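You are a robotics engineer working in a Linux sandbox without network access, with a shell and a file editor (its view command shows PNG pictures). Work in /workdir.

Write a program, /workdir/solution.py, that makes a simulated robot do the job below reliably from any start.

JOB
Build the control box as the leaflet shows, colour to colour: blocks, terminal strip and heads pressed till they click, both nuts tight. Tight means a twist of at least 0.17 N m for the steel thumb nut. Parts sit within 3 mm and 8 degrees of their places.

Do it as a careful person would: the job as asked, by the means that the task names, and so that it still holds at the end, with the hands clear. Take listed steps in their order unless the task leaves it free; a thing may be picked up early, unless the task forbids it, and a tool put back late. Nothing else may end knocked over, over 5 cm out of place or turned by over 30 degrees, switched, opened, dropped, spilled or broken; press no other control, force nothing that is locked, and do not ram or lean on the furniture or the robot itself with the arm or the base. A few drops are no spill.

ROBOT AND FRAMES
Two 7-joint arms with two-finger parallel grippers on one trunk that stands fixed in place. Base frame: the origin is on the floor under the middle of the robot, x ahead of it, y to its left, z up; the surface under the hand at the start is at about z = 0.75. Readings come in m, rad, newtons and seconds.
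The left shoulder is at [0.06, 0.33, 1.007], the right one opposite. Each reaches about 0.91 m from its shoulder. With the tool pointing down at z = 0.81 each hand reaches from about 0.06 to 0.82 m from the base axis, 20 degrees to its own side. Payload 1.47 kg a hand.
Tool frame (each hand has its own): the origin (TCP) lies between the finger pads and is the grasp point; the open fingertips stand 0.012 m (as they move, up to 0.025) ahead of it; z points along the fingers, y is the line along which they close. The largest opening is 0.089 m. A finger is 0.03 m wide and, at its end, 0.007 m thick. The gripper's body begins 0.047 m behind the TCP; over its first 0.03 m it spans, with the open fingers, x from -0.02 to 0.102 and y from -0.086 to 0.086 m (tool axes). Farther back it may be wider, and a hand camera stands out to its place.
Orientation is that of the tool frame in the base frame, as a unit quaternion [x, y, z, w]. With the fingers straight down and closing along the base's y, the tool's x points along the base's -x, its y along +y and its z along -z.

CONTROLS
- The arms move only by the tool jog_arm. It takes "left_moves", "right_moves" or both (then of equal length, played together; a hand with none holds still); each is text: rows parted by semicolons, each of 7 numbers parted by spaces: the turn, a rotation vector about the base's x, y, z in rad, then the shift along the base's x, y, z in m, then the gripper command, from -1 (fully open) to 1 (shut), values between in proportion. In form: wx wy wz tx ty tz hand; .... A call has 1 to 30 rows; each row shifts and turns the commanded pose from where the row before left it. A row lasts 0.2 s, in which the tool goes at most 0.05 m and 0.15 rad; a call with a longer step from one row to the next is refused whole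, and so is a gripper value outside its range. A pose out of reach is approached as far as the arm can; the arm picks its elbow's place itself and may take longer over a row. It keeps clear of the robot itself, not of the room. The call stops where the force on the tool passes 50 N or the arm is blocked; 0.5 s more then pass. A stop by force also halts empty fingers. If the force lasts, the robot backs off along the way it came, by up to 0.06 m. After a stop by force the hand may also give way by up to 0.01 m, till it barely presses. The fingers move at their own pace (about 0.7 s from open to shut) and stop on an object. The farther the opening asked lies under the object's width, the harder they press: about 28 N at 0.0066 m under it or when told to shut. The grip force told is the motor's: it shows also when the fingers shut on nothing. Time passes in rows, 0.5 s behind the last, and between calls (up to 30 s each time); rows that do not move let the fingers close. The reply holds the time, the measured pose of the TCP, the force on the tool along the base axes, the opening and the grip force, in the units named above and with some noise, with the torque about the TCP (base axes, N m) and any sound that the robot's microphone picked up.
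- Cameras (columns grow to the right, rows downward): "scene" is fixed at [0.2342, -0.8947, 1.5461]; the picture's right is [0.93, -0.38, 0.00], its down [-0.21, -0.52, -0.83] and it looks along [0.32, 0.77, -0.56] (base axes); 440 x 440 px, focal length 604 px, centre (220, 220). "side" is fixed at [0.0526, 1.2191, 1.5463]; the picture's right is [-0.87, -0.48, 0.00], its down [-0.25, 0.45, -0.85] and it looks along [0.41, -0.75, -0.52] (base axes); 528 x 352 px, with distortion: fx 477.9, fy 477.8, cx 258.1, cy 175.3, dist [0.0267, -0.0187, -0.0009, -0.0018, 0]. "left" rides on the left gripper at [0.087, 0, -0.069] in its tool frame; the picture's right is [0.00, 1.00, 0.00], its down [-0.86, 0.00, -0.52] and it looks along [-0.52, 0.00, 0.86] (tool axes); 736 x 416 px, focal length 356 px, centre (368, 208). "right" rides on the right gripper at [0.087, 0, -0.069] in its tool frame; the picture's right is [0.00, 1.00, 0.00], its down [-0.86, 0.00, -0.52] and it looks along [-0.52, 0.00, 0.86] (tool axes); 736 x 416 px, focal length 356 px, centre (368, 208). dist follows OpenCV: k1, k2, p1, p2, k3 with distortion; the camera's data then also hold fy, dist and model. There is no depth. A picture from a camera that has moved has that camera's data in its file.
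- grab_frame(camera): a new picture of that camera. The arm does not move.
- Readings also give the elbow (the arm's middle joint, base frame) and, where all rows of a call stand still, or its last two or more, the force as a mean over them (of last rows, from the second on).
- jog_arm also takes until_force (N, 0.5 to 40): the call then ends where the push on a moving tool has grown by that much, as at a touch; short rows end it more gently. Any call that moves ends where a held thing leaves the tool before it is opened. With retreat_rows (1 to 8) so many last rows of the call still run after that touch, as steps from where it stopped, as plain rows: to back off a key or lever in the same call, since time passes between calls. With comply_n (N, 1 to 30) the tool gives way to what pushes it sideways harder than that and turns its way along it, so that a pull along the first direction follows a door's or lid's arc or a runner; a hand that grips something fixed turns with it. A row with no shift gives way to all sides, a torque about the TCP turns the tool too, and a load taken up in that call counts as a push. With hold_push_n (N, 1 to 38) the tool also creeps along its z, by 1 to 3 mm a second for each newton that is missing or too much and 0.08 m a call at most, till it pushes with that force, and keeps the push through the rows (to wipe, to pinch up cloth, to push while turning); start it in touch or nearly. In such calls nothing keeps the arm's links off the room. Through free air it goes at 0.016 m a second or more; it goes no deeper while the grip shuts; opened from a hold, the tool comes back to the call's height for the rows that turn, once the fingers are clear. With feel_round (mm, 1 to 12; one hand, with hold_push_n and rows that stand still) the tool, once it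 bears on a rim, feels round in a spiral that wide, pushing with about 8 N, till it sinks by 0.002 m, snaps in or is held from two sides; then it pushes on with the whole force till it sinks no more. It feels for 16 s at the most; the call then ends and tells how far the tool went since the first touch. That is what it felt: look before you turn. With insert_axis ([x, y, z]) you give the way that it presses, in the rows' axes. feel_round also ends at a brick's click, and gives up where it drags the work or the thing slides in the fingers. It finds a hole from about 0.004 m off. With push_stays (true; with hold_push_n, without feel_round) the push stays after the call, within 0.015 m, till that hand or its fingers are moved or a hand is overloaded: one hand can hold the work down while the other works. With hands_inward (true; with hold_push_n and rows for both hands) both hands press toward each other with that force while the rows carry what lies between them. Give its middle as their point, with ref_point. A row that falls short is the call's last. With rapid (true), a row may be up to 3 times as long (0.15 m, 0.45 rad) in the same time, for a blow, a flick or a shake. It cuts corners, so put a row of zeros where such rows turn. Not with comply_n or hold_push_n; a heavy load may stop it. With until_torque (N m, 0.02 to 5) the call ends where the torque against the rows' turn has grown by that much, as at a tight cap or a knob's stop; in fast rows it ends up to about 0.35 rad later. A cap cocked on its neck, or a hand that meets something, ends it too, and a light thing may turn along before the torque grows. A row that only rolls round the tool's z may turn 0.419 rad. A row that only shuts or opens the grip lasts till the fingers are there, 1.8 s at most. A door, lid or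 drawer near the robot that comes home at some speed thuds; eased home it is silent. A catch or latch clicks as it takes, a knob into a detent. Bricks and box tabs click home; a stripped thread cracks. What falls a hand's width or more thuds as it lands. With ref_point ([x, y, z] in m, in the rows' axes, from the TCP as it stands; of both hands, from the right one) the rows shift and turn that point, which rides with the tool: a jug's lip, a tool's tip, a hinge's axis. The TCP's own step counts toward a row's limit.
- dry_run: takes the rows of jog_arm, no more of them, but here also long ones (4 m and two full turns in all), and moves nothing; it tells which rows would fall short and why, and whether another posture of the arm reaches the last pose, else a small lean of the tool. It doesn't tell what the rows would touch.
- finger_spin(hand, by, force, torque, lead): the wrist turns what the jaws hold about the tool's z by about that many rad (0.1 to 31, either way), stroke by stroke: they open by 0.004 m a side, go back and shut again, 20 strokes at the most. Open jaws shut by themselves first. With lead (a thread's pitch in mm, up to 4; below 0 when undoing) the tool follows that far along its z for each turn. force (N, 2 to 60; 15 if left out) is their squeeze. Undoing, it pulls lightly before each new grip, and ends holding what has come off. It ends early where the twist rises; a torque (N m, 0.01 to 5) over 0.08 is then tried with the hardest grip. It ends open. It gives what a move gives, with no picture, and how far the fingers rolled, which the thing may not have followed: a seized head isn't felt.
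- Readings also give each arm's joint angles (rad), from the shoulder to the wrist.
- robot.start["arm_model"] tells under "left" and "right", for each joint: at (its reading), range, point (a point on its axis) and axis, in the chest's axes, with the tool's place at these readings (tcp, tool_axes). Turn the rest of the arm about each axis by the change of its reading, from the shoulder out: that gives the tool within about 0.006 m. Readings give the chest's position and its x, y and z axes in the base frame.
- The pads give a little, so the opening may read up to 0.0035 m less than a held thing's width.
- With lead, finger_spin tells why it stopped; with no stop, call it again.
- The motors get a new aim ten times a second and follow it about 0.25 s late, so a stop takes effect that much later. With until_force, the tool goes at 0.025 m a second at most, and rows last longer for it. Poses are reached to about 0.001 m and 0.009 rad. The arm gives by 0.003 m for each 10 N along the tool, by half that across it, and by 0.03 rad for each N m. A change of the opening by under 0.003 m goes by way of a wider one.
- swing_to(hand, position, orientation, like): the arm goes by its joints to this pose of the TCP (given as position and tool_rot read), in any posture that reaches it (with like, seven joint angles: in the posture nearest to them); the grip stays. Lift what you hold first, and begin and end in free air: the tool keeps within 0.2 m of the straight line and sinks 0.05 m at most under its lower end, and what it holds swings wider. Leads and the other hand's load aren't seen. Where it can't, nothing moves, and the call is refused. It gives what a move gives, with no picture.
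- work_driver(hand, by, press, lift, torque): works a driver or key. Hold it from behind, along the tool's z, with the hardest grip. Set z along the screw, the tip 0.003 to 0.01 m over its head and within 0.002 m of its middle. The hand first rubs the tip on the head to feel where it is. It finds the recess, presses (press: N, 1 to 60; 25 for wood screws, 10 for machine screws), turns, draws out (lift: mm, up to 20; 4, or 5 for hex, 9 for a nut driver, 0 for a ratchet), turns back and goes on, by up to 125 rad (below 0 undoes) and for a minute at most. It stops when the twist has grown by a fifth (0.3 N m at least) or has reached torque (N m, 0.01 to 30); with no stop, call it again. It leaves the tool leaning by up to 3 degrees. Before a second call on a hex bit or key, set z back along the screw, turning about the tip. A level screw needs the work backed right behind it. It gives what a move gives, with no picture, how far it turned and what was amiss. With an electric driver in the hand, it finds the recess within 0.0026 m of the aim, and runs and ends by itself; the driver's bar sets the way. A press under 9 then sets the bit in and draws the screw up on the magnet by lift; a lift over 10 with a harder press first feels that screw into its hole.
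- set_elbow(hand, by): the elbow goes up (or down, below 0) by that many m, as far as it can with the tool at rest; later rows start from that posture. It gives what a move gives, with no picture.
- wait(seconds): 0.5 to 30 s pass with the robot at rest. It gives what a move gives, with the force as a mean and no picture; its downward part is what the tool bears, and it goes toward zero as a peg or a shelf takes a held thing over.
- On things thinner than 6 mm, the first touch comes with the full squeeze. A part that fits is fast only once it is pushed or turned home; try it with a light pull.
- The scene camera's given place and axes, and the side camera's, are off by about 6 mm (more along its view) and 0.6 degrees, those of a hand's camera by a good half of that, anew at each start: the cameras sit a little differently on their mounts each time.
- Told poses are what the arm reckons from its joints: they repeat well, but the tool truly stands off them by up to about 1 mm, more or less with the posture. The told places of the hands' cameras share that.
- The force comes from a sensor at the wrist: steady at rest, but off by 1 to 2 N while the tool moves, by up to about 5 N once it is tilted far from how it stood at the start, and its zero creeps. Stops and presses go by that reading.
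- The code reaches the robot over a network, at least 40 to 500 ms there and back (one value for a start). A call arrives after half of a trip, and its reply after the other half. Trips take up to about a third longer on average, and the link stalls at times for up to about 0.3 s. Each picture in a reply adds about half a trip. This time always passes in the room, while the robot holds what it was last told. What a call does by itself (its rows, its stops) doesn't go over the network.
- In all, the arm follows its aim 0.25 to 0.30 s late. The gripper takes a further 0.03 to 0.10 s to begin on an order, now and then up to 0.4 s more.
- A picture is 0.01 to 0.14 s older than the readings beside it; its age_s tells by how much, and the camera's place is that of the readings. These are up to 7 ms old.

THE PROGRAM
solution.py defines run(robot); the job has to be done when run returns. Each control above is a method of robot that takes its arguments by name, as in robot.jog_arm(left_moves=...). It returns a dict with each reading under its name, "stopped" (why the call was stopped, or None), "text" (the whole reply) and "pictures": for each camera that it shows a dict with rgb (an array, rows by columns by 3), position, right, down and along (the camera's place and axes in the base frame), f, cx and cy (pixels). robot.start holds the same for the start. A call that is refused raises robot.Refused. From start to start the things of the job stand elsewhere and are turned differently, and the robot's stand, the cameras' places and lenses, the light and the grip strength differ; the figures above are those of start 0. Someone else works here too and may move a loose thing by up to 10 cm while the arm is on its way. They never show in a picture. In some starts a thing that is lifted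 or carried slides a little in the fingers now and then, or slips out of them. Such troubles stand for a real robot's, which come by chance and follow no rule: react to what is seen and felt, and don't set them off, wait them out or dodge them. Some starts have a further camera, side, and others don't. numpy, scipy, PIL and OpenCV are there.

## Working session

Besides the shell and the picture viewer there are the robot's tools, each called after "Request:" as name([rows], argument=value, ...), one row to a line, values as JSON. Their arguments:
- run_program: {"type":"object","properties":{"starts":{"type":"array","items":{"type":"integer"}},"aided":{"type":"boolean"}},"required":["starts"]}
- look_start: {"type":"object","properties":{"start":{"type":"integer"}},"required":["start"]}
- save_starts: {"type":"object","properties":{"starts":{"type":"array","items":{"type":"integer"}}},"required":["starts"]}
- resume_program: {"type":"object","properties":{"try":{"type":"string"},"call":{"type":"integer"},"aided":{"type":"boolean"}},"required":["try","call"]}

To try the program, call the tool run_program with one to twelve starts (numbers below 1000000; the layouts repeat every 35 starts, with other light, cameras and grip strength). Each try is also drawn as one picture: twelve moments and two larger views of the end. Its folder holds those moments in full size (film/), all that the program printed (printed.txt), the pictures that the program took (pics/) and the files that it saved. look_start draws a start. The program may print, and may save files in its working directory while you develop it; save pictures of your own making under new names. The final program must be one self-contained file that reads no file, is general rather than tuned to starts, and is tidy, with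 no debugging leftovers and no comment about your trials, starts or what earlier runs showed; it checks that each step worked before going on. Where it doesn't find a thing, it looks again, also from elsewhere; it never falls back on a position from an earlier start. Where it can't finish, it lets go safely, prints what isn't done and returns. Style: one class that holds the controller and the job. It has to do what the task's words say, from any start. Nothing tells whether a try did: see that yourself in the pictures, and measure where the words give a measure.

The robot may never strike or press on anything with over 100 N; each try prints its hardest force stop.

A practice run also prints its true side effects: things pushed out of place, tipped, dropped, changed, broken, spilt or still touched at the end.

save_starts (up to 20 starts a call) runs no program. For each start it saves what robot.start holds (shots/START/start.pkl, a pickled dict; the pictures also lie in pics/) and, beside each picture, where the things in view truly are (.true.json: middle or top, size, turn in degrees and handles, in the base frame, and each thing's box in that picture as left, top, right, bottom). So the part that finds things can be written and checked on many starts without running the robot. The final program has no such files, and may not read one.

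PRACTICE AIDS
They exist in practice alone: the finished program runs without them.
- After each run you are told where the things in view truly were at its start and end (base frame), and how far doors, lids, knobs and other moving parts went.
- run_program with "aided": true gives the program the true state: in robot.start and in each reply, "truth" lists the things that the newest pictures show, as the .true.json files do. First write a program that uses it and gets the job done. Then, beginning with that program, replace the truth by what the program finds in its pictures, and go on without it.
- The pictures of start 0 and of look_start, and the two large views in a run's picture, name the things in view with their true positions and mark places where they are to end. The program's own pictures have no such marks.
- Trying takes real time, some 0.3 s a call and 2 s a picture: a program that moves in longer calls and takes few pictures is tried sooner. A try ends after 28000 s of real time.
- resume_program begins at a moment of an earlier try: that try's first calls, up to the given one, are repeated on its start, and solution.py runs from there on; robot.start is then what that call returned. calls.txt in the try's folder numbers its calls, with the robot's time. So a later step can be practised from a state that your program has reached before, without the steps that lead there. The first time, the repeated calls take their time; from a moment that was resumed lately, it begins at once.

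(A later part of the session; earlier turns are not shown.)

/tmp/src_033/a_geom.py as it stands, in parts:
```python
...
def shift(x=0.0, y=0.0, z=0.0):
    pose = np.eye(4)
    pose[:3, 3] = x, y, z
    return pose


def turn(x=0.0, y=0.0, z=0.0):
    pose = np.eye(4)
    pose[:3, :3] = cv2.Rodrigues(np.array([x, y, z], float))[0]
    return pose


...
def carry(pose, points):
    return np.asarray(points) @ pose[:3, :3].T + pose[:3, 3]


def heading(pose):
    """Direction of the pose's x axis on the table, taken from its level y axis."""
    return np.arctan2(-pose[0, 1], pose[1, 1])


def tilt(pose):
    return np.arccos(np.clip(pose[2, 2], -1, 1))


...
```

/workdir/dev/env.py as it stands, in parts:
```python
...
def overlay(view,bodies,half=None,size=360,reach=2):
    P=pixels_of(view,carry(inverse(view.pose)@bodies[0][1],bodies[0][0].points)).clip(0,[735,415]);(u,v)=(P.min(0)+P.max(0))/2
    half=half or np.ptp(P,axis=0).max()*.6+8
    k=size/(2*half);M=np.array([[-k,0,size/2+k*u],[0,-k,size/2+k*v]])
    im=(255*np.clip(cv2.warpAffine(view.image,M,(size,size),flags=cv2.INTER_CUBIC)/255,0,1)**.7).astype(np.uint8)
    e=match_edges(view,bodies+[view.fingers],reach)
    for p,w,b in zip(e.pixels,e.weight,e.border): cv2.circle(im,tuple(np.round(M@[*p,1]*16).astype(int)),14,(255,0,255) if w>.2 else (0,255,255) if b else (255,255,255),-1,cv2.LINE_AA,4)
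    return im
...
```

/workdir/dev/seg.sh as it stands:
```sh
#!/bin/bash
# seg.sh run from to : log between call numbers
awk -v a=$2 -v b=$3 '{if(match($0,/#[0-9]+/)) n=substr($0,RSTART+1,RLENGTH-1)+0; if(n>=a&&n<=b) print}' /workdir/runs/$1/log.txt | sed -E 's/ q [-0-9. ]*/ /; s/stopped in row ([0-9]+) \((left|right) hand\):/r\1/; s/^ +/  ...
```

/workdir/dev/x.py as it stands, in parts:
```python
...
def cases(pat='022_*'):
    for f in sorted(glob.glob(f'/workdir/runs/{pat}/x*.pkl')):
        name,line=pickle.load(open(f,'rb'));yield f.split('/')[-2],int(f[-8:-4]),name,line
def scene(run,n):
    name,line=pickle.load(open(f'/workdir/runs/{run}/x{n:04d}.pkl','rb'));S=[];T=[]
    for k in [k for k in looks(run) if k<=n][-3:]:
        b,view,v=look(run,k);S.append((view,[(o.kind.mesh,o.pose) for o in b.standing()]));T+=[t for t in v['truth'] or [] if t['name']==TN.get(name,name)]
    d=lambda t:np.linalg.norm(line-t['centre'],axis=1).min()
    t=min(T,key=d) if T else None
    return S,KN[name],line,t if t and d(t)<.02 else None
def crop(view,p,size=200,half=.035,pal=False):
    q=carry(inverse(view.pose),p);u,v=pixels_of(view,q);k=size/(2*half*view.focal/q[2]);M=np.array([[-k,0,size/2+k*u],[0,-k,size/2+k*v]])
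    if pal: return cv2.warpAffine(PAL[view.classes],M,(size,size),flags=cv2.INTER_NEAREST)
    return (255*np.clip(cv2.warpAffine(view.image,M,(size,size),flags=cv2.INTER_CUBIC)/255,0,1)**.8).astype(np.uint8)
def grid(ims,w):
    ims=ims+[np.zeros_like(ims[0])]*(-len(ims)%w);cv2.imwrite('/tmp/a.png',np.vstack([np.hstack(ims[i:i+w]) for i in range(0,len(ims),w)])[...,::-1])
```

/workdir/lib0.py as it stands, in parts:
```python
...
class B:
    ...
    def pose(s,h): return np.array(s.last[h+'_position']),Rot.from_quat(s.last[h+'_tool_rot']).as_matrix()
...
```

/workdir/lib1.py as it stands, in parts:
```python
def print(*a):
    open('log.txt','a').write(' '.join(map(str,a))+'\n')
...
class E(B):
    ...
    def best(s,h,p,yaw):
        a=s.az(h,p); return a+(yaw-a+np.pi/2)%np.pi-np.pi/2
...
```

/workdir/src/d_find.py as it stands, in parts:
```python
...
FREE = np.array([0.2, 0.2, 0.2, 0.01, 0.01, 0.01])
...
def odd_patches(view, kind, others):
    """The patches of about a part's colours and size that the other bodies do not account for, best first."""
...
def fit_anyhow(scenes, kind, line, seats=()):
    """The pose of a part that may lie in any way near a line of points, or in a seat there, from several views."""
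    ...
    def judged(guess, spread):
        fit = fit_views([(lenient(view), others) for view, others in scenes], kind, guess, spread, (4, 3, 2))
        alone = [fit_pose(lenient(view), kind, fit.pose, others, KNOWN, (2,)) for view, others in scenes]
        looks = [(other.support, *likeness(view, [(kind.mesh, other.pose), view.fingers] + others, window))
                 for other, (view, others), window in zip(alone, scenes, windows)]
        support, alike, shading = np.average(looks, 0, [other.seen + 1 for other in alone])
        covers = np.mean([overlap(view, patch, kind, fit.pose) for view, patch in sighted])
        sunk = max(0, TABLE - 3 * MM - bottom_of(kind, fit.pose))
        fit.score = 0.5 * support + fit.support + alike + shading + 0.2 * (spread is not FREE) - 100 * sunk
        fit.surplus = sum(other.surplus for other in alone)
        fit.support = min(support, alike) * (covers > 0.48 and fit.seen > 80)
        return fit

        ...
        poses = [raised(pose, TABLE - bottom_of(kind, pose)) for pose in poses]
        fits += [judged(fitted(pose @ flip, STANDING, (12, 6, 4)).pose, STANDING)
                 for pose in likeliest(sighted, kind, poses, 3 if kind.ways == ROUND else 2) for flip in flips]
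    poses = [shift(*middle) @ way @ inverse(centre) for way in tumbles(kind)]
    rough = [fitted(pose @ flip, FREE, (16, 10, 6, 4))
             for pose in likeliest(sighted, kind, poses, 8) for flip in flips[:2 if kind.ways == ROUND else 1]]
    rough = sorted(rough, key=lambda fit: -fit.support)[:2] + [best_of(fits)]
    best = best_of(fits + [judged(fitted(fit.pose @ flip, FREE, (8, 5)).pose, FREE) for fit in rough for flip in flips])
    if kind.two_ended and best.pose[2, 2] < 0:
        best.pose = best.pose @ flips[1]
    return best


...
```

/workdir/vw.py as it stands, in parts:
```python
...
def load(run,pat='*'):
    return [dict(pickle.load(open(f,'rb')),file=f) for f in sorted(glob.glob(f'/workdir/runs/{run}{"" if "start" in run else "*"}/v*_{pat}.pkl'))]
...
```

```bash
cd /workdir && dev/seg.sh 046_start1027 205 336 150 | awk 'NR<22 || NR>95'; python - <<'E'
import pickle,glob
for run in ('046_start1027','046_start1038'):
  for f in sorted(glob.glob(f'runs/{run}/v*_look.pkl')):
    v=pickle.load(open(f,'rb'));T=v['truth'] or []
    u=[t for t in T if 'nut' in t['name'] and t['centre'][2]>.79];c=[t['yaw'] for t in T if 'cover' in t['name']]
    if u and int(f[-13:-9])<620: print(f[-23:],[(t['centre'],t['yaw']) for t in u],c)
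E
```

```text
 #205  l [0.5953, 0.0802, 0.8685] F [0.0, 0.1, -0.1] gap 0.0244 
 #207 look held ERR [-0.5 -0.9 0.6] tilt 0
 ~ fit thumb nut sup 0.82 n 55 (0.5946 0.0807 0.8389 y119.0 t0.2) d [-0.7 -0. 0. -0.4 0.7 0. ] ERR [ 0.4 -0.9 0.6] tilt 0
 ~ locate cover sup 0.74 n 272 (0.5931 -0.0167 0.7744 y-91.1 t0.0) d [-0.5 -0.2 -0.8 0.1 -0.3 0.4] ERR [-0.3 -1.1 0.4] tilt 0
 #208  l [0.5949, 0.08, 0.8696] F [-0.5, 0.0, -0.2] gap 0.0244 
 #209  l [0.5963, 0.079, 0.8547] F [-0.4, 0.0, -0.1] gap 0.0244 
 #211 look held ERR [ 0.9 -0.3 -0.1] tilt 0
 ~ fit thumb nut sup 0.82 n 52 (0.5958 0.0799 0.8252 y119.0 t0.2) d [ 0.4 0.5 -0. -0. 0. 0. ] ERR [ 0.9 -0.3 -0.1] tilt 0
 ~ insert cover sup 0.79 n 242 (0.5929 -0.0168 0.7742 y-91.1 t0.1) d [-0.3 0.1 -0.2 -0.2 -0.1 -0.1] ERR [-0.2 -0.9 0.2] tilt 0
 #212  l [0.595, 0.0789, 0.8505] F [-0.1, 0.0, 0.0] gap 0.0244 
 #213  l [0.5947, 0.0802, 0.8473] F [0.0, 0.0, -0.4] gap 0.0244 
 #214  l [0.5961, 0.0794, 0.8463] F [-0.2, 0.1, 0.0] gap 0.0244 
 #215  l 3 [0.596, 0.0793, 0.8422] F [-0.3, 0.4, 0.1] gap 0.0244 r4 TOUCH 
 #216  l [0.5955, 0.0791, 0.8422] F [-0.1, 0.2, -0.3] gap 0.0244 
 #217  l [0.5958, 0.0794, 0.8421] F [-0.3, 0.1, 0.1] gap 0.0304 
 #218  l 4 [0.5958, 0.0794, 0.8422] F [-0.4, 0.1, 0.2] gap 0.0304 
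 #219  l [0.5957, 0.0792, 0.8424] F [-0.2, 0.3, -0.1] gap 0.0304 
 #220  l [0.5955, 0.079, 0.8422] F [-0.1, -0.6, 0.1] gap 0.0244 
 #221  l [0.5953, 0.0791, 0.8418] F [-0.8, 0.0, 0.2] gap 0.0244 
 #222  l [0.5953, 0.0791, 0.8417] F [-0.1, 0.2, 0.3] gap 0.0308 
 #223  l 4 [0.5953, 0.0791, 0.8417] F [-0.3, 0.1, 0.2] gap 0.0308 
 #298  l [0.5952, 0.0793, 0.8323] F [0.0, -0.1, 0.5] gap 0.0312 
 #299  l 4 [0.5952, 0.0792, 0.8323] F [-0.2, 0.0, 0.4] gap 0.0312 
 #300  l [0.5955, 0.0785, 0.8328] F [0.0, -0.1, 0.4] gap 0.0312 
 #301 finge l [0.5951, 0.0794, 0.8323] F [-0.1, -0.2, 0.1] gap 0.0361 {'fingers rolled': 0.803, 'strokes': 1}
 #302  l [0.5951, 0.0794, 0.8323] F [0.0, -0.2, 0.0] gap 0.0312 
 #303  l 4 [0.5951, 0.0794, 0.8323] F [0.0, -0.2, 0.2] gap 0.0312 
 #304  l [0.595, 0.0786, 0.832] F [-0.1, -0.3, 0.4] gap 0.0312 
 #305 finge l [0.5949, 0.0792, 0.832] F [-0.1, 0.1, 0.4] gap 0.0363 {'fingers rolled': 0.803, 'strokes': 1}
 #306  l [0.5949, 0.0792, 0.832] F [0.0, 0.0, 0.4] gap 0.0304 
 #307  l 4 [0.5949, 0.0792, 0.832] F [0.0, 0.2, 0.3] gap 0.0304 
 #308  l [0.5952, 0.0798, 0.832] F [0.0, 0.4, 0.4] gap 0.0304 
 #309 finge l [0.5952, 0.0789, 0.8323] F [-0.3, -0.1, 0.3] gap 0.0367 {'fingers rolled': 0.803, 'strokes': 1}
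 #310  l [0.5951, 0.0789, 0.8323] F [-0.2, 0.0, 0.4] gap 0.0308 
 #311  l 4 [0.5952, 0.0789, 0.8323] F [-0.1, 0.0, 0.2] gap 0.0308 
 #312  l [0.5957, 0.0799, 0.8322] F [0.0, 0.1, 0.6] gap 0.0308 
 #313 finge l [0.5952, 0.0793, 0.8325] F [-0.2, 0.0, 0.3] gap 0.0372 {'fingers rolled': 0.803, 'strokes': 1}
 #314  l [0.5952, 0.0793, 0.8325] F [-0.3, -0.1, 0.3] gap 0.0304 
 #315  l 4 [0.5951, 0.0795, 0.8311] F [-0.2, -0.1, 0.4] gap 0.0304 
 #316  l [0.5952, 0.08, 0.8314] F [-0.2, 0.1, 0.4] gap 0.0304 
 #317 finge l [0.5952, 0.0795, 0.8315] F [-0.1, -0.1, 0.3] gap 0.0367 the twist at the wrist rose to the torque asked for {'fingers rolled': 0.332, 's
 #318  l [0.5952, 0.0795, 0.8315] F [-0.3, -0.1, 0.3] gap 0.0308 
 #319  l 4 [0.5954, 0.0793, 0.8329] F [-0.2, -0.1, 0.1] gap 0.0308 
 #320  l [0.5952, 0.079, 0.8329] F [-0.2, -0.1, 0.5] gap 0.0308 
 #321 finge l [0.5959, 0.0795, 0.8325] F [0.0, -0.2, 0.4] gap 0.0361 {'fingers rolled': 0.803, 'strokes': 2}
 #322  l [0.5959, 0.0795, 0.8325] F [-0.1, -0.2, 0.5] gap 0.0312 
 #323  l 4 [0.5959, 0.0795, 0.8325] F [0.1, -0.1, 0.5] gap 0.0312 
 #324  l [0.596, 0.0794, 0.8328] F [0.1, 0.0, -0.2] gap 0.0312 
 #325 finge l [0.596, 0.0793, 0.8329] F [-0.1, -0.2, 0.1] gap 0.0361 the twist at the wrist rose to the torque asked for {'fingers rolled': 0.017, 'st
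 #326  l [0.596, 0.0793, 0.8329] F [-0.1, -0.2, 0.1] gap 0.0308 
 #327  l 4 [0.5962, 0.0791, 0.8317] F [0.2, -0.1, 0.2] gap 0.0308 
 #328  l [0.5961, 0.0791, 0.8314] F [-0.3, 0.1, 0.3] gap 0.0308 
 #329 finge l [0.5961, 0.0793, 0.8315] F [-0.1, 0.0, 0.1] gap 0.0361 the twist at the wrist rose to the torque asked for {'fingers rolled': 0.017, 'st
 #330  l [0.5961, 0.0793, 0.8315] F [0.1, 0.1, 0.5] gap 0.0308 
 #331  l 4 [0.5961, 0.0793, 0.8315] F [0.1, 0.1, 0.3] gap 0.0308 
 #332  l [0.5962, 0.0793, 0.8325] F [-0.1, -0.3, 0.2] gap 0.0308 
 #333 finge l [0.5962, 0.0795, 0.8325] F [-0.3, 0.0, 0.3] gap 0.0361 the twist at the wrist rose to the torque asked for {'fingers rolled': 0.017, 'st
 #334  l [0.596, 0.0792, 0.8671] F [0.1, -0.2, 0.3] gap 0.0361 
 #336 look 
 ~ locate cover sup 0.85 n 244 (0.5943 -0.0172 0.7743 y-90.9 t0.0) d [-0.7 -0. 4. 1.4 -0.4 0.3] ERR [ 0.7 -0.5 0.3] tilt 0
 ~ confirm thumb nut sup 0.77 n 79 (0.5960 0.0798 0.8039 y-90.9 t0.4) d [ 6.6 3.5 -0. 0.1 -0.1 -0.3] ERR [ 0.4 -1.1 0.6] tilt 0
== thumb nut x97 #336 cpu 27
 pick thumb nut right (0.6830 -0.0276 0.7500 y0.0 t0.0) cost 0.13 lean 0.00 open 38 w 24 -> 
tart1027/v0207_look.pkl [([0.594, 0.08, 0.846], -28.0)] [-91.0]
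tart1027/v0211_look.pkl [([0.596, 0.079, 0.833], -28.0)] [-91.0]
tart1027/v0336_look.pkl [([0.595, 0.079, 0.811], -177.0)] [-91.0]
tart1027/v0342_look.pkl [([0.595, 0.079, 0.811], -177.0)] [-91.0]
tart1027/v0348_look.pkl [([0.592, -0.114, 0.847], -101.0), ([0.595, 0.079, 0.811], -177.0)] [-91.0]
tart1027/v0352_look.pkl [([0.592, -0.114, 0.833], -101.0), ([0.595, 0.079, 0.811], -177.0)] [-91.0]
tart1027/v0456_look.pkl [([0.591, -0.116, 0.811], -127.0), ([0.597, 0.078, 0.811], -177.0)] [-91.0]
tart1027/v0460_look.pkl [([0.591, -0.116, 0.811], -127.0), ([0.597, 0.078, 0.811], -177.0)] [-91.0]
tart1027/v0466_look.pkl [([0.591, -0.116, 0.811], -127.0), ([0.597, 0.078, 0.811], -177.0)] [-91.0]
tart1027/v0470_look.pkl [([0.591, -0.116, 0.811], -127.0), ([0.597, 0.078, 0.811], -177.0)] [-91.0]
tart1027/v0478_look.pkl [([0.591, -0.116, 0.811], -127.0), ([0.597, 0.078, 0.811], -177.0)] [-91.0]
tart1027/v0482_look.pkl [([0.591, -0.116, 0.811], -127.0), ([0.597, 0.078, 0.811], -177.0)] [-91.0]
tart1027/v0492_look.pkl [([0.591, -0.116, 0.811], -127.0), ([0.597, 0.078, 0.811], -177.0)] [-91.0]
tart1027/v0496_look.pkl [([0.591, -0.116, 0.811], -127.0), ([0.597, 0.078, 0.811], -177.0)] [-91.0]
tart1027/v0500_look.pkl [([0.591, -0.116, 0.811], -127.0), ([0.597, 0.078, 0.811], -177.0)] [-91.0]
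tart1027/v0505_look.pkl [([0.591, -0.116, 0.811], -127.0), ([0.597, 0.078, 0.811], -177.0)] [-91.0]
tart1027/v0509_look.pkl [([0.591, -0.116, 0.811], -127.0), ([0.597, 0.078, 0.811], -177.0)] [-91.0]
tart1027/v0515_look.pkl [([0.591, -0.116, 0.811], -127.0), ([0.597, 0.078, 0.811], -177.0)] [-91.0]
tart1027/v0519_look.pkl [([0.591, -0.116, 0.811], -127.0), ([0.597, 0.078, 0.811], -177.0)] [-91.0]
tart1027/v0526_look.pkl [([0.591, -0.116, 0.811], -127.0), ([0.597, 0.078, 0.811], -177.0)] [-91.0]
tart1027/v0530_look.pkl [([0.591, -0.116, 0.811], -127.0), ([0.597, 0.078, 0.811], -177.0)] [-91.0]
tart1027/v0536_look.pkl [([0.591, -0.116, 0.811], -127.0), ([0.597, 0.078, 0.811], -177.0)] [-91.0]
tart1027/v0540_look.pkl [([0.591, -0.116, 0.811], -127.0), ([0.597, 0.078, 0.811], -177.0)] [-91.0]
tart1027/v0548_look.pkl [([0.591, -0.116, 0.811], -127.0), ([0.597, 0.078, 0.811], -177.0)] [-91.0]
tart1027/v0552_look.pkl [([0.591, -0.116, 0.811], -127.0), ([0.597, 0.078, 0.811], -177.0)] [-91.0]
tart1027/v0558_look.pkl [([0.591, -0.116, 0.811], -127.0), ([0.597, 0.078, 0.811], -177.0)] [-91.0]
tart1027/v0565_look.pkl [([0.591, -0.116, 0.811], -127.0), ([0.597, 0.078, 0.811], -177.0)] [-91.0]
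tart1027/v0569_look.pkl [([0.591, -0.116, 0.811], -127.0), ([0.597, 0.078, 0.811], -177.0)] [-91.0]
tart1027/v0573_look.pkl [([0.591, -0.116, 0.811], -127.0), ([0.597, 0.078, 0.811], -177.0)] [-91.0]
tart1027/v0578_look.pkl [([0.591, -0.116, 0.811], -127.0), ([0.597, 0.078, 0.811], -177.0)] [-91.0]
tart1027/v0582_look.pkl [([0.591, -0.116, 0.811], -127.0), ([0.597, 0.078, 0.811], -177.0)] [-91.0]
tart1027/v0586_look.pkl [([0.591, -0.116, 0.811], -127.0), ([0.597, 0.078, 0.811], -177.0)] [-91.0]
tart1027/v0591_look.pkl [([0.591, -0.116, 0.811], -127.0), ([0.597, 0.078, 0.811], -177.0)] [-91.0]
tart1027/v0595_look.pkl [([0.591, -0.116, 0.811], -127.0), ([0.597, 0.078, 0.811], -177.0)] [-91.0]
tart1027/v0598_look.pkl [([0.591, -0.116, 0.811], -127.0), ([0.597, 0.078, 0.811], -177.0)] [-91.0]
tart1027/v0602_look.pkl [([0.591, -0.116, 0.811], -127.0), ([0.597, 0.078, 0.811], -177.0)] [-91.0]
tart1027/v0608_look.pkl [([0.591, -0.116, 0.811], -127.0), ([0.597, 0.078, 0.811], -177.0)] [-91.0]
tart1027/v0612_look.pkl [([0.591, -0.116, 0.811], -127.0), ([0.597, 0.078, 0.811], -177.0)] [-91.0]
tart1038/v0310_look.pkl [([0.655, 0.009, 0.847], 60.0)] [176.0]
tart1038/v0314_look.pkl [([0.655, 0.008, 0.833], 60.0)] [176.0]
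tart1038/v0430_look.pkl [([0.655, 0.008, 0.811], -86.0)] [176.0]
tart1038/v0436_look.pkl [([0.655, 0.008, 0.811], -86.0)] [176.0]
tart1038/v0442_look.pkl [([0.655, 0.008, 0.811], -86.0), ([0.461, 0.021, 0.846], -86.0)] [176.0]
tart1038/v0446_look.pkl [([0.655, 0.008, 0.811], -86.0), ([0.462, 0.021, 0.833], -86.0)] [176.0]
tart1038/v0559_look.pkl [([0.656, 0.008, 0.811], -85.0), ([0.462, 0.02, 0.811], -107.0)] [176.0]
tart1038/v0563_look.pkl [([0.656, 0.008, 0.811], -85.0), ([0.462, 0.02, 0.811], -107.0)] [176.0]
tart1038/v0569_look.pkl [([0.656, 0.008, 0.811], -85.0), ([0.462, 0.02, 0.811], -107.0)] [176.0]
tart1038/v0576_look.pkl [([0.656, 0.008, 0.811], -85.0), ([0.462, 0.02, 0.811], -107.0)] [176.0]
tart1038/v0579_look.pkl [([0.656, 0.008, 0.811], -85.0), ([0.462, 0.02, 0.811], -107.0)] [176.0]
tart1038/v0583_look.pkl [([0.656, 0.008, 0.811], -85.0), ([0.462, 0.02, 0.811], -107.0)] [176.0]
tart1038/v0589_look.pkl [([0.656, 0.008, 0.811], -85.0), ([0.462, 0.02, 0.811], -107.0)] [176.0]
tart1038/v0593_look.pkl [([0.656, 0.008, 0.811], -85.0), ([0.462, 0.02, 0.811], -107.0)] [176.0]
tart1038/v0600_look.pkl [([0.656, 0.008, 0.811], -85.0), ([0.462, 0.02, 0.811], -107.0)] [176.0]
tart1038/v0604_look.pkl [([0.656, 0.008, 0.811], -85.0), ([0.462, 0.02, 0.811], -107.0)] [176.0]
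tart1038/v0610_look.pkl [([0.656, 0.008, 0.811], -85.0), ([0.462, 0.02, 0.811], -107.0)] [176.0]
tart1038/v0614_look.pkl [([0.656, 0.008, 0.811], -85.0), ([0.462, 0.02, 0.811], -107.0)] [176.0]
```

```bash
cd /workdir && export OMP_NUM_THREADS=1 OPENBLAS_NUM_THREADS=1 && cat > /tmp/g.py <<'E'
exec(open('/workdir/dev/x.py').read())
ims=[]
cs=[c for c in cases('046_start1042') if c[2]=='cable gland']
print([(c[1],c[3][1].round(3)) for c in cs])
P=np.array([0.546,0.024,0.772])
for run,n,name,line in cs:
    if np.linalg.norm(line-P,axis=1).min()<.025:
        S,kind,line,t=scene(run,n); print(n,t)
        for v,o in S:
            ims+= [crop(v,P,220,.045),crop(v,P,220,.045,True)]
            print([(p.spot.round(3),round(p.cost,2)) for p in odd_patches(v,kind,o)])
grid(ims,6)
E
python /tmp/g.py
```

```text
[(254, array([0.548, 0.025, 0.765])), (267, array([ 0.346, -0.123,  0.765])), (285, array([0.547, 0.019, 0.765])), (298, array([0.345, 0.185, 0.765])), (315, array([0.346, 0.313, 0.765])), (332, array([0.347, 0.455, 0.765])), (353, array([0.346, 0.182, 0.765])), (376, array([ 0.337, -0.051,  0.765])), (402, array([0.802, 0.636, 0.765])), (419, array([0.347, 0.32 , 0.765])), (440, array([0.334, 0.265, 0.765])), (472, array([0.786, 0.034, 0.765])), (502, array([0.786, 0.002, 0.765])), (551, array([ 0.785, -0.02 ,  0.765]))]
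254 {'name': 'cable gland', 'centre': [0.545, 0.024, 0.773], 'size': [0.033, 0.022, 0.016], 'yaw': 79.0, 'tilt': 159, 'foot_top_z': [0.759, 0.787]}
[(array([ 0.341, -0.002,  0.77 ]), np.float64(0.14)), (array([0.544, 0.027, 0.771]), np.float64(0.47)), (array([ 0.342, -0.119,  0.77 ]), np.float64(1.45))]
[(array([0.551, 0.023, 0.774]), np.float64(0.89))]
[(array([0.547, 0.022, 0.772]), np.float64(0.61))]
285 {'name': 'cable gland', 'centre': [0.545, 0.024, 0.773], 'size': [0.033, 0.022, 0.016], 'yaw': 79.0, 'tilt': 159, 'foot_top_z': [0.759, 0.787]}
[(array([ 0.341, -0.004,  0.77 ]), np.float64(0.16)), (array([0.545, 0.027, 0.77 ]), np.float64(0.48)), (array([ 0.342, -0.121,  0.77 ]), np.float64(1.45))]
[(array([0.55 , 0.022, 0.776]), np.float64(1.13))]
[(array([0.547, 0.022, 0.772]), np.float64(0.6)), (array([ 0.347, -0.075,  0.77 ]), np.float64(1.1))]
```

View /tmp/a.png

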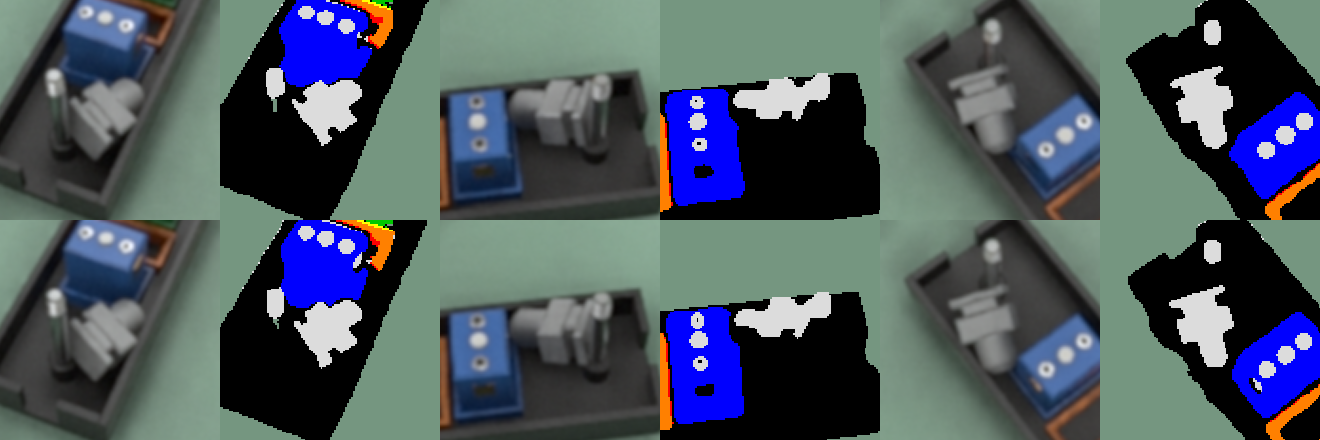

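```bash
cd /workdir && cat src/b_parts.py src/c_vision.py
```

```text
# ---------------------------------------------------------------- the kit

PITCH, STUD = 52, 97
STATIONS = {RED: -PITCH, GREEN: 0, BLUE: PITCH}
ROUND = 24


def kind_of(name, colour, mesh, grip, ways, entry=0, grip_x=0, grip_top=None, short=0, clicks=False, two_ended=False):
    """A kind of part. It looks the same when turned in so many ways and, if two-ended, upside down.

    grip, grip_top and grip_x bound where the pads go. Coming down, the part first meets the
    box at entry over its seat, and it is let go at short over it. These lengths are in mm.
    """
    corners = mesh.quads.reshape(-1, 3)
    hull = corners[ConvexHull(corners).vertices]
    cloud = mesh.points[np.unique((mesh.points / (3 * MM)).round(), axis=0, return_index=True)[1]]
    return Record(name=name, colour=colour, mesh=mesh, hull=hull, cloud=cloud, high=hull.max(0), ways=ways,
                  grip=grip * MM, grip_x=grip_x * MM, grip_top=grip_top * MM if grip_top else hull[:, 2].max(),
                  entry=entry * MM, short=short * MM, clicks=clicks, two_ended=two_ended)


def bottom_of(kind, pose):
    return carry(pose, kind.hull)[:, 2].min()


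def dome(radius, low, high):
    return [(radius * np.cos(a), low + (high - low) * np.sin(a)) for a in np.linspace(0, np.pi / 2, 6)]


def terminals(x, y, z, colour, pitch, heights):
    """A chamfered block with three screw heads or buttons on top."""
    body = boxed([(0, 0, 0), (x - 2, y - 2, 0), (x, y, 1), (x, y, z - 1), (x - 2, y - 2, z), (0, 0, z)], colour)
    return joined(body, *[tube(0, 2.85, z, z + height, GREY, shift(y=pitch * (index - 1)), 12)
                          for index, height in enumerate(heights)])


BASE = kind_of("base", BLACK, joined(
    fence(240, 58, 3.2, 0, 24, BLACK), brick(235, 53, 0, 8, BLACK), brick(5, 17, 7, 25, ANY, shift(118.4)),
    *[fence(26.4, 34.4, 2.5, 8, 16, colour, shift(x)) for colour, x in STATIONS.items()],
    fence(20.4, 38.4, 2.5, 8, 16, ORANGE, shift(PITCH / 2)),
    *[turned([(0, 8), (3, 8), (3, 62), (2.2, 63), (0, 63)], STEEL, shift(x), 16) for x in (-STUD, STUD)],
    *[tube(0, 6, 8, 16, BLACK, shift(x), 16) for x in (-STUD, STUD)]),
    grip=7, grip_top=24, ways=1)
COVER = kind_of("cover", YELLOW, joined(
    brick(240, 58, 0, 30, YELLOW), *[tube(8.5, 12, 30, 50, colour, shift(x)) for colour, x in STATIONS.items()]),
    grip=12, grip_top=30, ways=1, entry=12)
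BLOCKS = {colour: kind_of(f"{name} block", colour, terminals(20, 28.2, 34.1, colour, 9.2, (0.8, 1.8, 0.8)),
                          grip=19, grip_top=33, ways=2, entry=8, clicks=True)
          for name, colour in (("red", RED), ("green", GREEN), ("blue", BLUE))}
STRIP = kind_of("terminal strip", ORANGE, terminals(14, 32.2, 32, ORANGE, 10.2, (0.8, 0.8, 0.8)),
                grip=19, grip_top=31, ways=2, entry=8, clicks=True)
GLAND = kind_of("cable gland", GREY, seamless(joined(
    brick(3.1, 22.2, 0, 15.5, GREY, shift(-15)), brick(10.1, 22.2, 0, 15.5, GREY, shift(-3.7)),
    brick(4.7, 14, 1.3, 15.5, GREY, shift(-11.1)),
    turned([(0, 1.4), (7.8, 1.4), (7.8, 13), (4.6, 16.2), (0, 16.2)], GREY, shift(z=7.7) @ turn(y=np.pi / 2), 24)),
    (-14, -6.9, 15), (-8, 6.9, 16)), grip=3, grip_x=7.5, ways=1, entry=17)
NUT = kind_of("thumb nut", GREY,
              turned([(3.2, 0), (6.1, 0), (6.1, 4.3), (11.9, 4.3), (11.9, 15.4), (3.2, 15.4), (3.2, 0)], STEEL),
              grip=4.5, ways=ROUND, entry=9, short=6)
COLLAR = kind_of("collar", BLACK, turned([(13.5, 0), (19.6, 0), (20.1, 0.5), (20.1, 9.5), (13.5, 9.5), (12.8, 8.8),
                                          (12.8, 0.9), (13.5, 0)], BLACK),
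                 grip=2.5, ways=ROUND, entry=20, two_ended=True)
PLUNGER = kind_of("plunger", GREY, turned([(0, 0), (6, 0), (7, 1), (7, 39), (6, 40), (0, 40)], GREY, corners=24),
                  grip=27, ways=ROUND, entry=30, short=6, two_ended=True)
LAMP = kind_of("pilot lamp", YELLOW, joined(
    turned([(0, 0), (6, 0), (6.9, 1), (6.9, 25.5), (0, 25.5)], STEEL, corners=24),
    turned([(0, 25.5), (6.9, 25.5)] + dome(6.9, 34, 41), YELLOW, corners=24)),
    grip=26, grip_top=36, ways=ROUND, entry=30, short=7)
HEADS = {colour: kind_of(name, colour, turned([(0, 9), (12.5, 9), (12.5, 0), (15.7, 0)] + profile, colour),
                         grip=grip, grip_top=top, ways=ROUND, entry=9, clicks=True)
         for name, colour, grip, top, profile in (
             ("mushroom head", RED, 15, 31, [(15.7, 21.6), (19.9, 21.6), (19.8, 30.7), (16.5, 33.2), (0, 34)]),
             ("start head", GREEN, 8, 24, [(15.7, 24), (14.5, 25), (0, 25.3)]),
             ("lamp lens", BLUE, 6, 20, dome(15.7, 19, 33.7)))}

# The leaflet's steps: what goes where, in the frame of the base.
STEPS = [(kind, shift(x * MM, 0, z * MM)) for kind, x, z in (
    [(BLOCKS[colour], x, 8) for colour, x in STATIONS.items()]
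    + [(GLAND, 129.5, 7.5), (STRIP, PITCH / 2, 8), (COVER, 0, 24), (NUT, -STUD, 54), (NUT, STUD, 54)]
    + [(COLLAR, x, 54) for x in STATIONS.values()]
    + [(PLUNGER, STATIONS[RED], 44), (PLUNGER, STATIONS[GREEN], 44), (LAMP, STATIONS[BLUE], 44)]
    + [(HEADS[colour], x, 65) for colour, x in STATIONS.items()])]


# ---------------------------------------------------------------- the hand

OPEN = 0.089
CAMERA = shift(0.0868, 0, -0.0694) @ turn(y=-0.5436) @ turn(z=np.pi / 2)


def tip_of(gap):
    """How far the fingertips stand ahead of the TCP; they swing on links of 55 mm."""
    return np.sqrt(0.055 ** 2 - (gap / 2 - 0.009) ** 2) - 0.030


def finger_mesh(gap):
    outline = [(14.9, -38), (14.9, -2.7), (13.9, -0.4), (11.6, 0.6)]
    outline += [(-x, z) for x, z in outline[::-1]]
    pad = [[(x * k, y, (z + 20) * k - 20) for x, z in outline] for k, y in ((0, 2.15), (1, 2.15), (1, -0.1), (0, -0.1))]
    pieces = []
    for side in (0, np.pi):
        at = turn(z=side) @ shift(0, 0.5034 * gap / MM, tip_of(gap) / MM - 2)
        pieces += [loft(pad, BLACK, at), brick(30.5, 4.9, -40, 0, BLACK, at @ shift(y=4.6)),
                   brick(14.6, 9, -45, -9.3, BLACK, at @ shift(y=9.5)),
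                   boxed([(0, 0, -62), (36, 60, -62), (34, 30, -36), (0, 0, -36)], ANY, at @ shift(y=17))]
    return joined(*pieces)


def hand_boxes(gap):
    """Boxes round one half of the hand (y > 0), each as its lowest and highest corner."""
    half, tip = gap / 2 / MM, tip_of(gap) / MM
    return MM * np.array([[(-15, half, tip - 40), (15, half + 7, tip)],
                          [(-8, half, tip - 40), (8, half + 14, tip - 10)],
                          [(-17, half, -47), (17, half + 28, tip - 36)],
                          [(-20, -20, -80), (20, half + 45, tip - 50)],
                          [(-22, -50, -80), (104, 50, -47)],
                          [(-46, -55, -125), (118, 55, -60)],
                          [(-50, -50, -290), (50, 50, -80)]])


# ---------------------------------------------------------------- pictures

MAT_RGB = np.array([117.0, 150.0, 128.0])

# How well a pixel of each class (column) speaks for a face of each colour (row).
LOOKS_LIKE = np.eye(10)
LOOKS_LIKE[ANY] = 1
LOOKS_LIKE[STEEL, [MAT, BLACK, GREY]] = 0.4, 0.4, 1
LOOKS_LIKE[GREY, [MAT, BLACK]] = 0.3
LOOKS_LIKE[BLACK, [MAT, GREY]] = 0.1, 0.6
LOOKS_LIKE[ORANGE, [RED, YELLOW]] = LOOKS_LIKE[[RED, YELLOW], ORANGE] = 0.3
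LOOKS_LIKE[GREEN, MAT] = LOOKS_LIKE[BLUE, GREY] = LOOKS_LIKE[[RED, GREEN, BLUE], BLACK] = 0.2


def pixels_of(view, points):
    """Pixels of points given in the camera's frame."""
    return points[..., :2] / np.maximum(points[..., 2:], 1e-4) * view.focal + view.centre


def rays_of(view, pixels):
    return np.c_[(pixels - view.centre) / view.focal, np.ones(len(pixels))]


def in_picture(view, pixels, margin=0):
    size = np.array(view.image.shape[1::-1])
    return ((pixels >= margin) & (pixels <= size - 1 - margin)).all(-1)


def facing(view, bodies):
    """The faces of (mesh, pose) bodies that the camera may see, in the camera's frame."""
    back = inverse(view.pose)
    quads = np.concatenate([carry(back @ pose, mesh.quads) for mesh, pose in bodies])
    normals = np.concatenate([mesh.normals @ (back @ pose)[:3, :3].T for mesh, pose in bodies])
    colours = np.concatenate([mesh.colours for mesh, _ in bodies])
    owners = np.concatenate([np.full(len(mesh.colours), i) for i, (mesh, _) in enumerate(bodies)])
    offsets = (normals * quads[:, 0]).sum(1)
    keep = (offsets < 0) & (quads[:, :, 2].min(1) > 0.005)
    return Record(corners=pixels_of(view, quads[keep]), normals=normals[keep], offsets=offsets[keep],
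                  colours=colours[keep], owners=owners[keep])


def cast(view, faces, pixels):
    """Depth, colour, body number and index of the nearest face at each pixel."""
    depth, nearest = np.full(len(pixels), np.inf), np.full(len(pixels), -1)
    low, high = faces.corners.min(1), faces.corners.max(1)
    near = np.flatnonzero(((high >= pixels.min(0, initial=np.inf)) & (low <= pixels.max(0, initial=0))).all(1))
    u, v = pixels[:, :1], pixels[:, 1:]
    ray, face = np.nonzero((u >= low[near, 0]) & (u <= high[near, 0]) & (v >= low[near, 1]) & (v <= high[near, 1]))
    face = near[face]
    a = faces.corners[face] - pixels[ray, None]
    b = np.roll(a, -1, axis=1)
    inside = (a[..., 0] * b[..., 1] - a[..., 1] * b[..., 0] <= 1e-9).all(1)
    ray, face = ray[inside], face[inside]
    hit = faces.offsets[face] / np.minimum((faces.normals[face] * rays_of(view, pixels[ray])).sum(1), -1e-9)
    order = np.argsort(-hit)
    order = order[carry(view.pose, rays_of(view, pixels[ray[order]]) * hit[order, None])[:, 2] > MAT_TOP - 1e-5]
    depth[ray[order]], nearest[ray[order]] = hit[order], face[order]
    return depth, np.r_[faces.colours, ANY][nearest], np.r_[faces.owners, -1][nearest], nearest


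def make_view(picture, position, gap, mount):
    """A hand camera's picture, balanced on the bench mat's colour, with a colour class for each pixel."""
    tool = shift(*position)
    axes = np.c_[picture["right"], picture["down"], picture["along"]]
    tool[:3, :3] = Rotation.from_matrix(axes @ CAMERA[:3, :3].T).as_matrix()
    raw = np.asarray(picture["rgb"], np.float32)
    coarse = cv2.GaussianBlur(raw, (0, 0), 2.0)[::4, ::4].reshape(-1, 3) + 1
    red, blue = np.log(coarse[:, [0, 2]] / coarse[:, 1:2]).T
    mat = (abs(red + blue + 0.44) < 0.22) & (abs(red - blue + 0.1) < 0.33) & (coarse[:, 1] > 50)
    gain = MAT_RGB / np.median(coarse[mat], axis=0) if mat.sum() > 100 else np.ones(3)
    image = raw * gain.astype(np.float32)
    return Record(tool=tool, pose=tool @ mount, fingers=(finger_mesh(gap), tool), focal=picture["f"], credit=0,
                  centre=np.array([picture["cx"], picture["cy"]]) - 0.5, glare=(raw[..., 1] > 250).mean(),
                  image=cv2.GaussianBlur(image, (0, 0), 0.6), classes=classify(cv2.GaussianBlur(image, (0, 0), 0.8)))


def lenient(view):
    """The view with some credit for edges of any colour, as shade and gloss change a part's own."""
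    return Record(**{**vars(view), "credit": 0.3})


def classify(image):
    hue, saturation, value = np.moveaxis(cv2.cvtColor(image, cv2.COLOR_RGB2HSV), 2, 0)
    vivid = saturation * value / (value + 12)
    greenish = (image[..., 1] - 0.6 * image[..., 0] - 0.4 * image[..., 2]) / (value + 5)
    classes = np.where(greenish > 0.105, MAT, GREY).astype(np.uint8)
    classes[value < np.where(classes == MAT, 58, 80)] = BLACK
    for colour, low, high, least in ((RED, -40, 15.5, 0.33), (ORANGE, 15.5, 33, 0.4), (YELLOW, 33, 70, 0.4),
                                     (GREEN, 75, 165, 0.36), (BLUE, 195, 250, 0.3)):
        classes[((hue - low) % 360 < high - low) & (vivid > least)] = colour
    return classes


def visible_edges(view, bodies, most=500):
    """The first body's edge points that the camera sees, with the colours expected on both sides."""
    mesh, pose = bodies[0]
    local = inverse(view.pose) @ pose
    above_mat = carry(inverse(pose), np.maximum(carry(pose, mesh.points), [-np.inf, -np.inf, MAT_TOP]))
    points = carry(local, above_mat)
    sides = mesh.sides @ local[:3, :3].T
    front = (sides * points[:, None]).sum(2) < 0
    outline = front[:, 0] != front[:, 1]
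    crease = front.all(1) & ((sides[:, 0] * sides[:, 1]).sum(1) < 0.3)
    pixels = pixels_of(view, points)
    index = np.flatnonzero((outline | crease) & in_picture(view, pixels, 4) & (points[:, 2] > 0.02))
    index = index[::len(index) // (2 * most) + 1]
    pixels, points = pixels[index], points[index]
    along = unit(pixels_of(view, points + mesh.tangents[index] @ local[:3, :3].T * 1e-4) - pixels)
    across = along[:, ::-1] * [1, -1]
    outward = pixels_of(view, points + sides[index].sum(1) * 1e-4) - pixels
    across[(across * outward).sum(1) < 0] *= -1
    probes = np.concatenate([pixels + across * d for d in (-0.001, -1.5, 0.4, 2.5)])
    depth, colour, owner, _ = (a.reshape(4, -1) for a in cast(view, facing(view, bodies), probes))
    keep = (depth[0] > points[:, 2] - 0.7 * MM) & (owner[1] == 0)
    keep &= (owner[3] == 0) | (depth[3] > points[:, 2] - 3 * MM)
    keep &= (colour[1] != ANY) & (colour[2] == colour[3]) & (colour[0] == colour[1])
    return Record(points=above_mat[index[keep]], pixels=pixels[keep], across=across[keep],
                  inner=colour[1, keep], outer=colour[3, keep])


def match_edges(view, bodies, reach):
    """Looks across each visible edge, up to reach pixels each way, for the edge in the picture."""
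    edges = visible_edges(view, bodies)
    count = len(edges.points)
    if not count:
        return Record(**vars(edges), found=edges.pixels, weight=np.zeros(0), border=np.zeros(0, bool))
    steps = np.arange(-reach - 3, reach + 3.1, 0.5)
    lines = (edges.pixels[:, None] + edges.across[:, None] * steps[:, None]).astype(np.float32)
    along = (edges.across[:, None, ::-1] * [1, -1]).astype(np.float32)
    profile = sum(cv2.remap(view.image, lines + along * d, None, cv2.INTER_CUBIC, borderMode=cv2.BORDER_REPLICATE)
                  for d in (-1, 0, 1)) / 3
    classes = cv2.remap(view.classes, lines, None, cv2.INTER_NEAREST, borderMode=cv2.BORDER_REPLICATE)
    slope = np.linalg.norm(np.gradient(profile, 0.5, axis=1), axis=2)
    like = ndimage.uniform_filter1d(LOOKS_LIKE[edges.inner[:, None], classes], 3, axis=1)
    same = ndimage.uniform_filter1d((edges.inner[:, None] == classes) * 1.0, 3, axis=1)
    border = edges.inner != edges.outer
    beyond = np.where(border[:, None], 1 - np.roll(same, -5, axis=1), np.roll(like, -3, axis=1))
    fitting = np.maximum(np.roll(like, 3, axis=1) * beyond, view.credit)
    peak = (slope >= np.roll(slope, 1, axis=1)) & (slope > np.roll(slope, -1, axis=1)) & (abs(steps) <= reach)
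    clear = np.clip((slope - 2.0) / 6.0, 0, 1) * fitting * peak
    best = np.argmax(clear * slope ** 0.7 * np.exp(-0.7 * (steps / reach) ** 2), axis=1).clip(1, len(steps) - 2)
    row = np.arange(count)
    before, top, after = (slope[row, best + d] for d in (-1, 0, 1))
    offset = steps[best] + 0.25 * np.clip((after - before) / np.maximum(2 * top - before - after, 1e-6), -1, 1)
    return Record(**vars(edges), found=edges.pixels + edges.across * offset[:, None],
                  weight=clear[row, best] * np.where(border, 1.0, 0.4), border=border)


def edge_errors(view, pose, edges):
    """Pixel errors of matched edges, the edge points and the errors' gradients, in the camera's frame."""
    points = carry(inverse(view.pose) @ pose, edges.points)
    errors = ((pixels_of(view, points) - edges.found) * edges.across).sum(1)
    gradient = np.c_[edges.across, -(edges.across * points[:, :2]).sum(1) / points[:, 2]]
    return errors, points, gradient * view.focal / points[:, 2:]
```

```bash
cd /workdir && export OMP_NUM_THREADS=1 OPENBLAS_NUM_THREADS=1 && cat > /tmp/g.py <<'E'
exec(open('/workdir/dev/x.py').read())
import inspect
src=open('/workdir/src/d_find.py').read()
src=src.replace("        fit.support = min(support, alike) * (covers","        fit.dbg=(support,alike,shading,covers,fit.seen)\n        fit.support = min(support, alike) * (covers")
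exec(src)
ims=[]
for n in (254,285):
    S,kind,line,t=scene('046_start1042',n)
    f=fit_anyhow(S,kind,line)
    print(f.support,np.round(f.dbg,2),carry(f.pose,UP*kind.high[2]/2),np.degrees(tilt(f.pose)),np.degrees(heading(f.pose)))
    for v,o in S: ims.append(overlay(v,[(kind.mesh,f.pose)]+o,size=300))
grid(ims,3)
E
python /tmp/g.py
```

```text
0.0 [  0.52   0.76  -0.13   0.4  184.  ] [0.5496 0.0235 0.7671] 83.66364998189312 123.62385118840237
0.0 [  0.55   0.76   0.1    0.37 199.  ] [0.5487 0.0235 0.7686] 11.8919365419078 78.64586820320852
```

View /tmp/a.png

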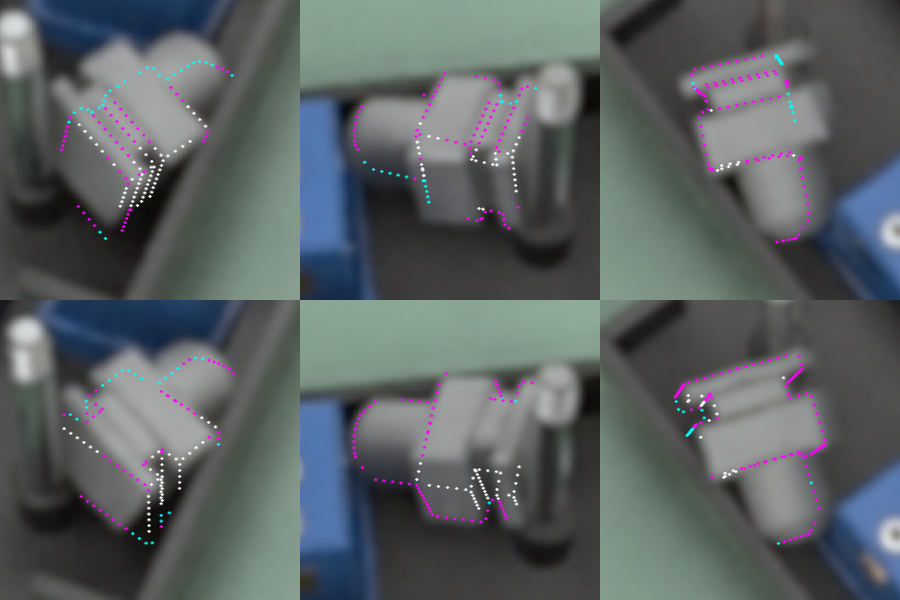

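```bash
cd /workdir && export OMP_NUM_THREADS=1 OPENBLAS_NUM_THREADS=1 && cat > /tmp/g.py <<'E'
exec(open('/workdir/dev/x.py').read())
src=open('/workdir/src/d_find.py').read()
src=src.replace("        fit.support = min(support, alike) * (covers","        fit.dbg=(support,alike,shading,covers,fit.seen,fit.score)\n        fit.support = min(support, alike) * (covers")
src=src.replace("    if kind.two_ended and best.pose[2, 2] < 0:","    best.loc=locals()\n    if kind.two_ended and best.pose[2, 2] < 0:")
exec(src)
ims=[]
rng=np.random.default_rng(0)
for n in (254,285):
    S,kind,line,t=scene('046_start1042',n)
    t0=time.time();f=fit_anyhow(S,kind,line);l=f.loc;print(l['middle'],time.time()-t0)
    R=[]
    for i in range(30):
        p=shift(*np.array(t['centre'])+rng.normal(0,.001,3))@turn(*rng.normal(0,.25,3))@turn(z=np.radians(79))@turn(x=np.pi)@shift(z=-kind.high[2]/2)
        R.append(l['judged'](l['fitted'](p,FREE,(8,5)).pose,FREE))
    R.sort(key=lambda f:-f.score)
    for f in [f]+R[:4]: print(round(f.support,2),np.round(f.dbg,2),carry(f.pose,UP*kind.high[2]/2),np.degrees([tilt(f.pose),heading(f.pose)]).round())
    for v,o in S: ims.append(overlay(v,[(kind.mesh,R[0].pose)]+o,size=300))
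grid(ims,3)
E
python /tmp/g.py
```

```text
[0.5476 0.0228 0.7785] 4.034608840942383
0.0 [  0.52   0.76  -0.13   0.4  184.     1.42] [0.5496 0.0235 0.7671] [ 84. 124.]
0.0 [  0.81   0.77   0.24   0.42 244.     2.24] [0.546  0.0244 0.7714] [ 161. -105.]
0.0 [  0.82   0.77   0.23   0.42 238.     2.23] [0.546  0.0243 0.7715] [ 160. -105.]
0.0 [  0.82   0.77   0.23   0.42 236.     2.23] [0.546  0.0243 0.7715] [ 160. -105.]
0.0 [  0.81   0.77   0.23   0.42 241.     2.23] [0.5459 0.0243 0.7717] [ 159. -106.]
[0.5481 0.0227 0.7788] 5.097515344619751
0.0 [  0.55   0.76   0.1    0.37 199.     1.73] [0.5487 0.0235 0.7686] [12. 79.]
0.0 [  0.78   0.77   0.25   0.4  234.     2.18] [0.5468 0.0241 0.7712] [ 164. -105.]
0.0 [  0.76   0.77   0.23   0.4  233.     2.16] [0.5468 0.0241 0.7714] [ 164. -104.]
0.0 [  0.75   0.78   0.23   0.4  238.     2.16] [0.5471 0.024  0.7714] [ 164. -103.]
0.0 [  0.75   0.78   0.23   0.4  227.     2.15] [0.5471 0.024  0.7713] [ 164. -103.]
```

View /tmp/a.png

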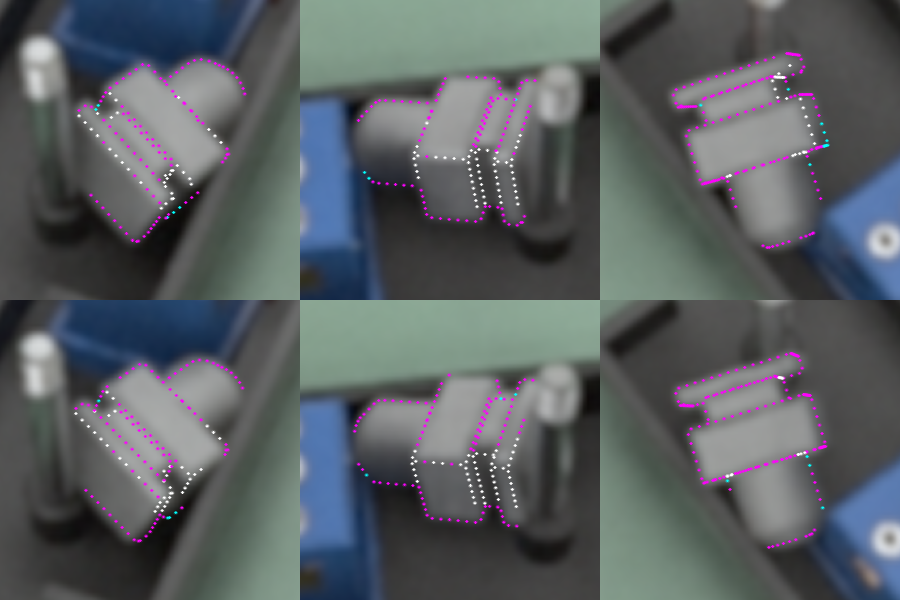

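```bash
cd /workdir && export OMP_NUM_THREADS=1 OPENBLAS_NUM_THREADS=1 && cp -r src dev/src_046 && ls dev && python - <<'E'
exec(open('/workdir/dev/x.py').read())
import collections
print(collections.Counter(c[0][:3] for c in cases('*')))
E
cat dev/ed.py
```

```text
011_start0.pkl
011_start1.pkl
011_start17.pkl
011_start23.pkl
011_start31.pkl
011_start6.pkl
cams.py
ed.py
end.py
env.py
fin.py
g.py
g2.py
h.py
held.py
joint.py
joint0.pkl
joint3.pkl
nut.py
resume.py
seg.sh
shape.py
show.py
slide.py
solution_034.py
src_046
sum.py
t1.py
t2.py
t3.py
t4.py
wrap.py
x.py
x2.py
x3.py
Counter({'022': 131, '029': 112, '046': 67, '024': 33, '033': 20, '035': 11, '023': 3})
import re
class F:
    def __init__(s,n): s.p='/workdir/'+n; s.s=open(s.p).read()
    def __enter__(s): return s
    def __exit__(s,t,*a):
        if t is None: open(s.p,'w').write(s.s)
    def rep(s,a,b,n=1):
        assert s.s.count(a)>=1 and (n==0 or s.s.count(a)==n),(s.s.count(a),a); s.s=s.s.replace(a,b)
    def span(s,name):
        m=re.search(r'^( {0,4})def %s\('%name,s.s,re.M); assert m,name
        e=re.compile(r'\n+(?= {0,%d}\S)|\n*\Z'%len(m[1])).search(s.s,m.end()); return m.start(),e.start(),e.end()
    def fn(s,name,new):
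        a,b,c=s.span(name); s.s=s.s[:a]+(new.strip('\n')+s.s[b:] if new else s.s[c:])
    def before(s,name,new):
        a,b,c=s.span(name); s.s=s.s[:a]+new.strip('\n')+('\n\n' if s.s[a]==' ' else '\n\n\n')+s.s[a:]
```

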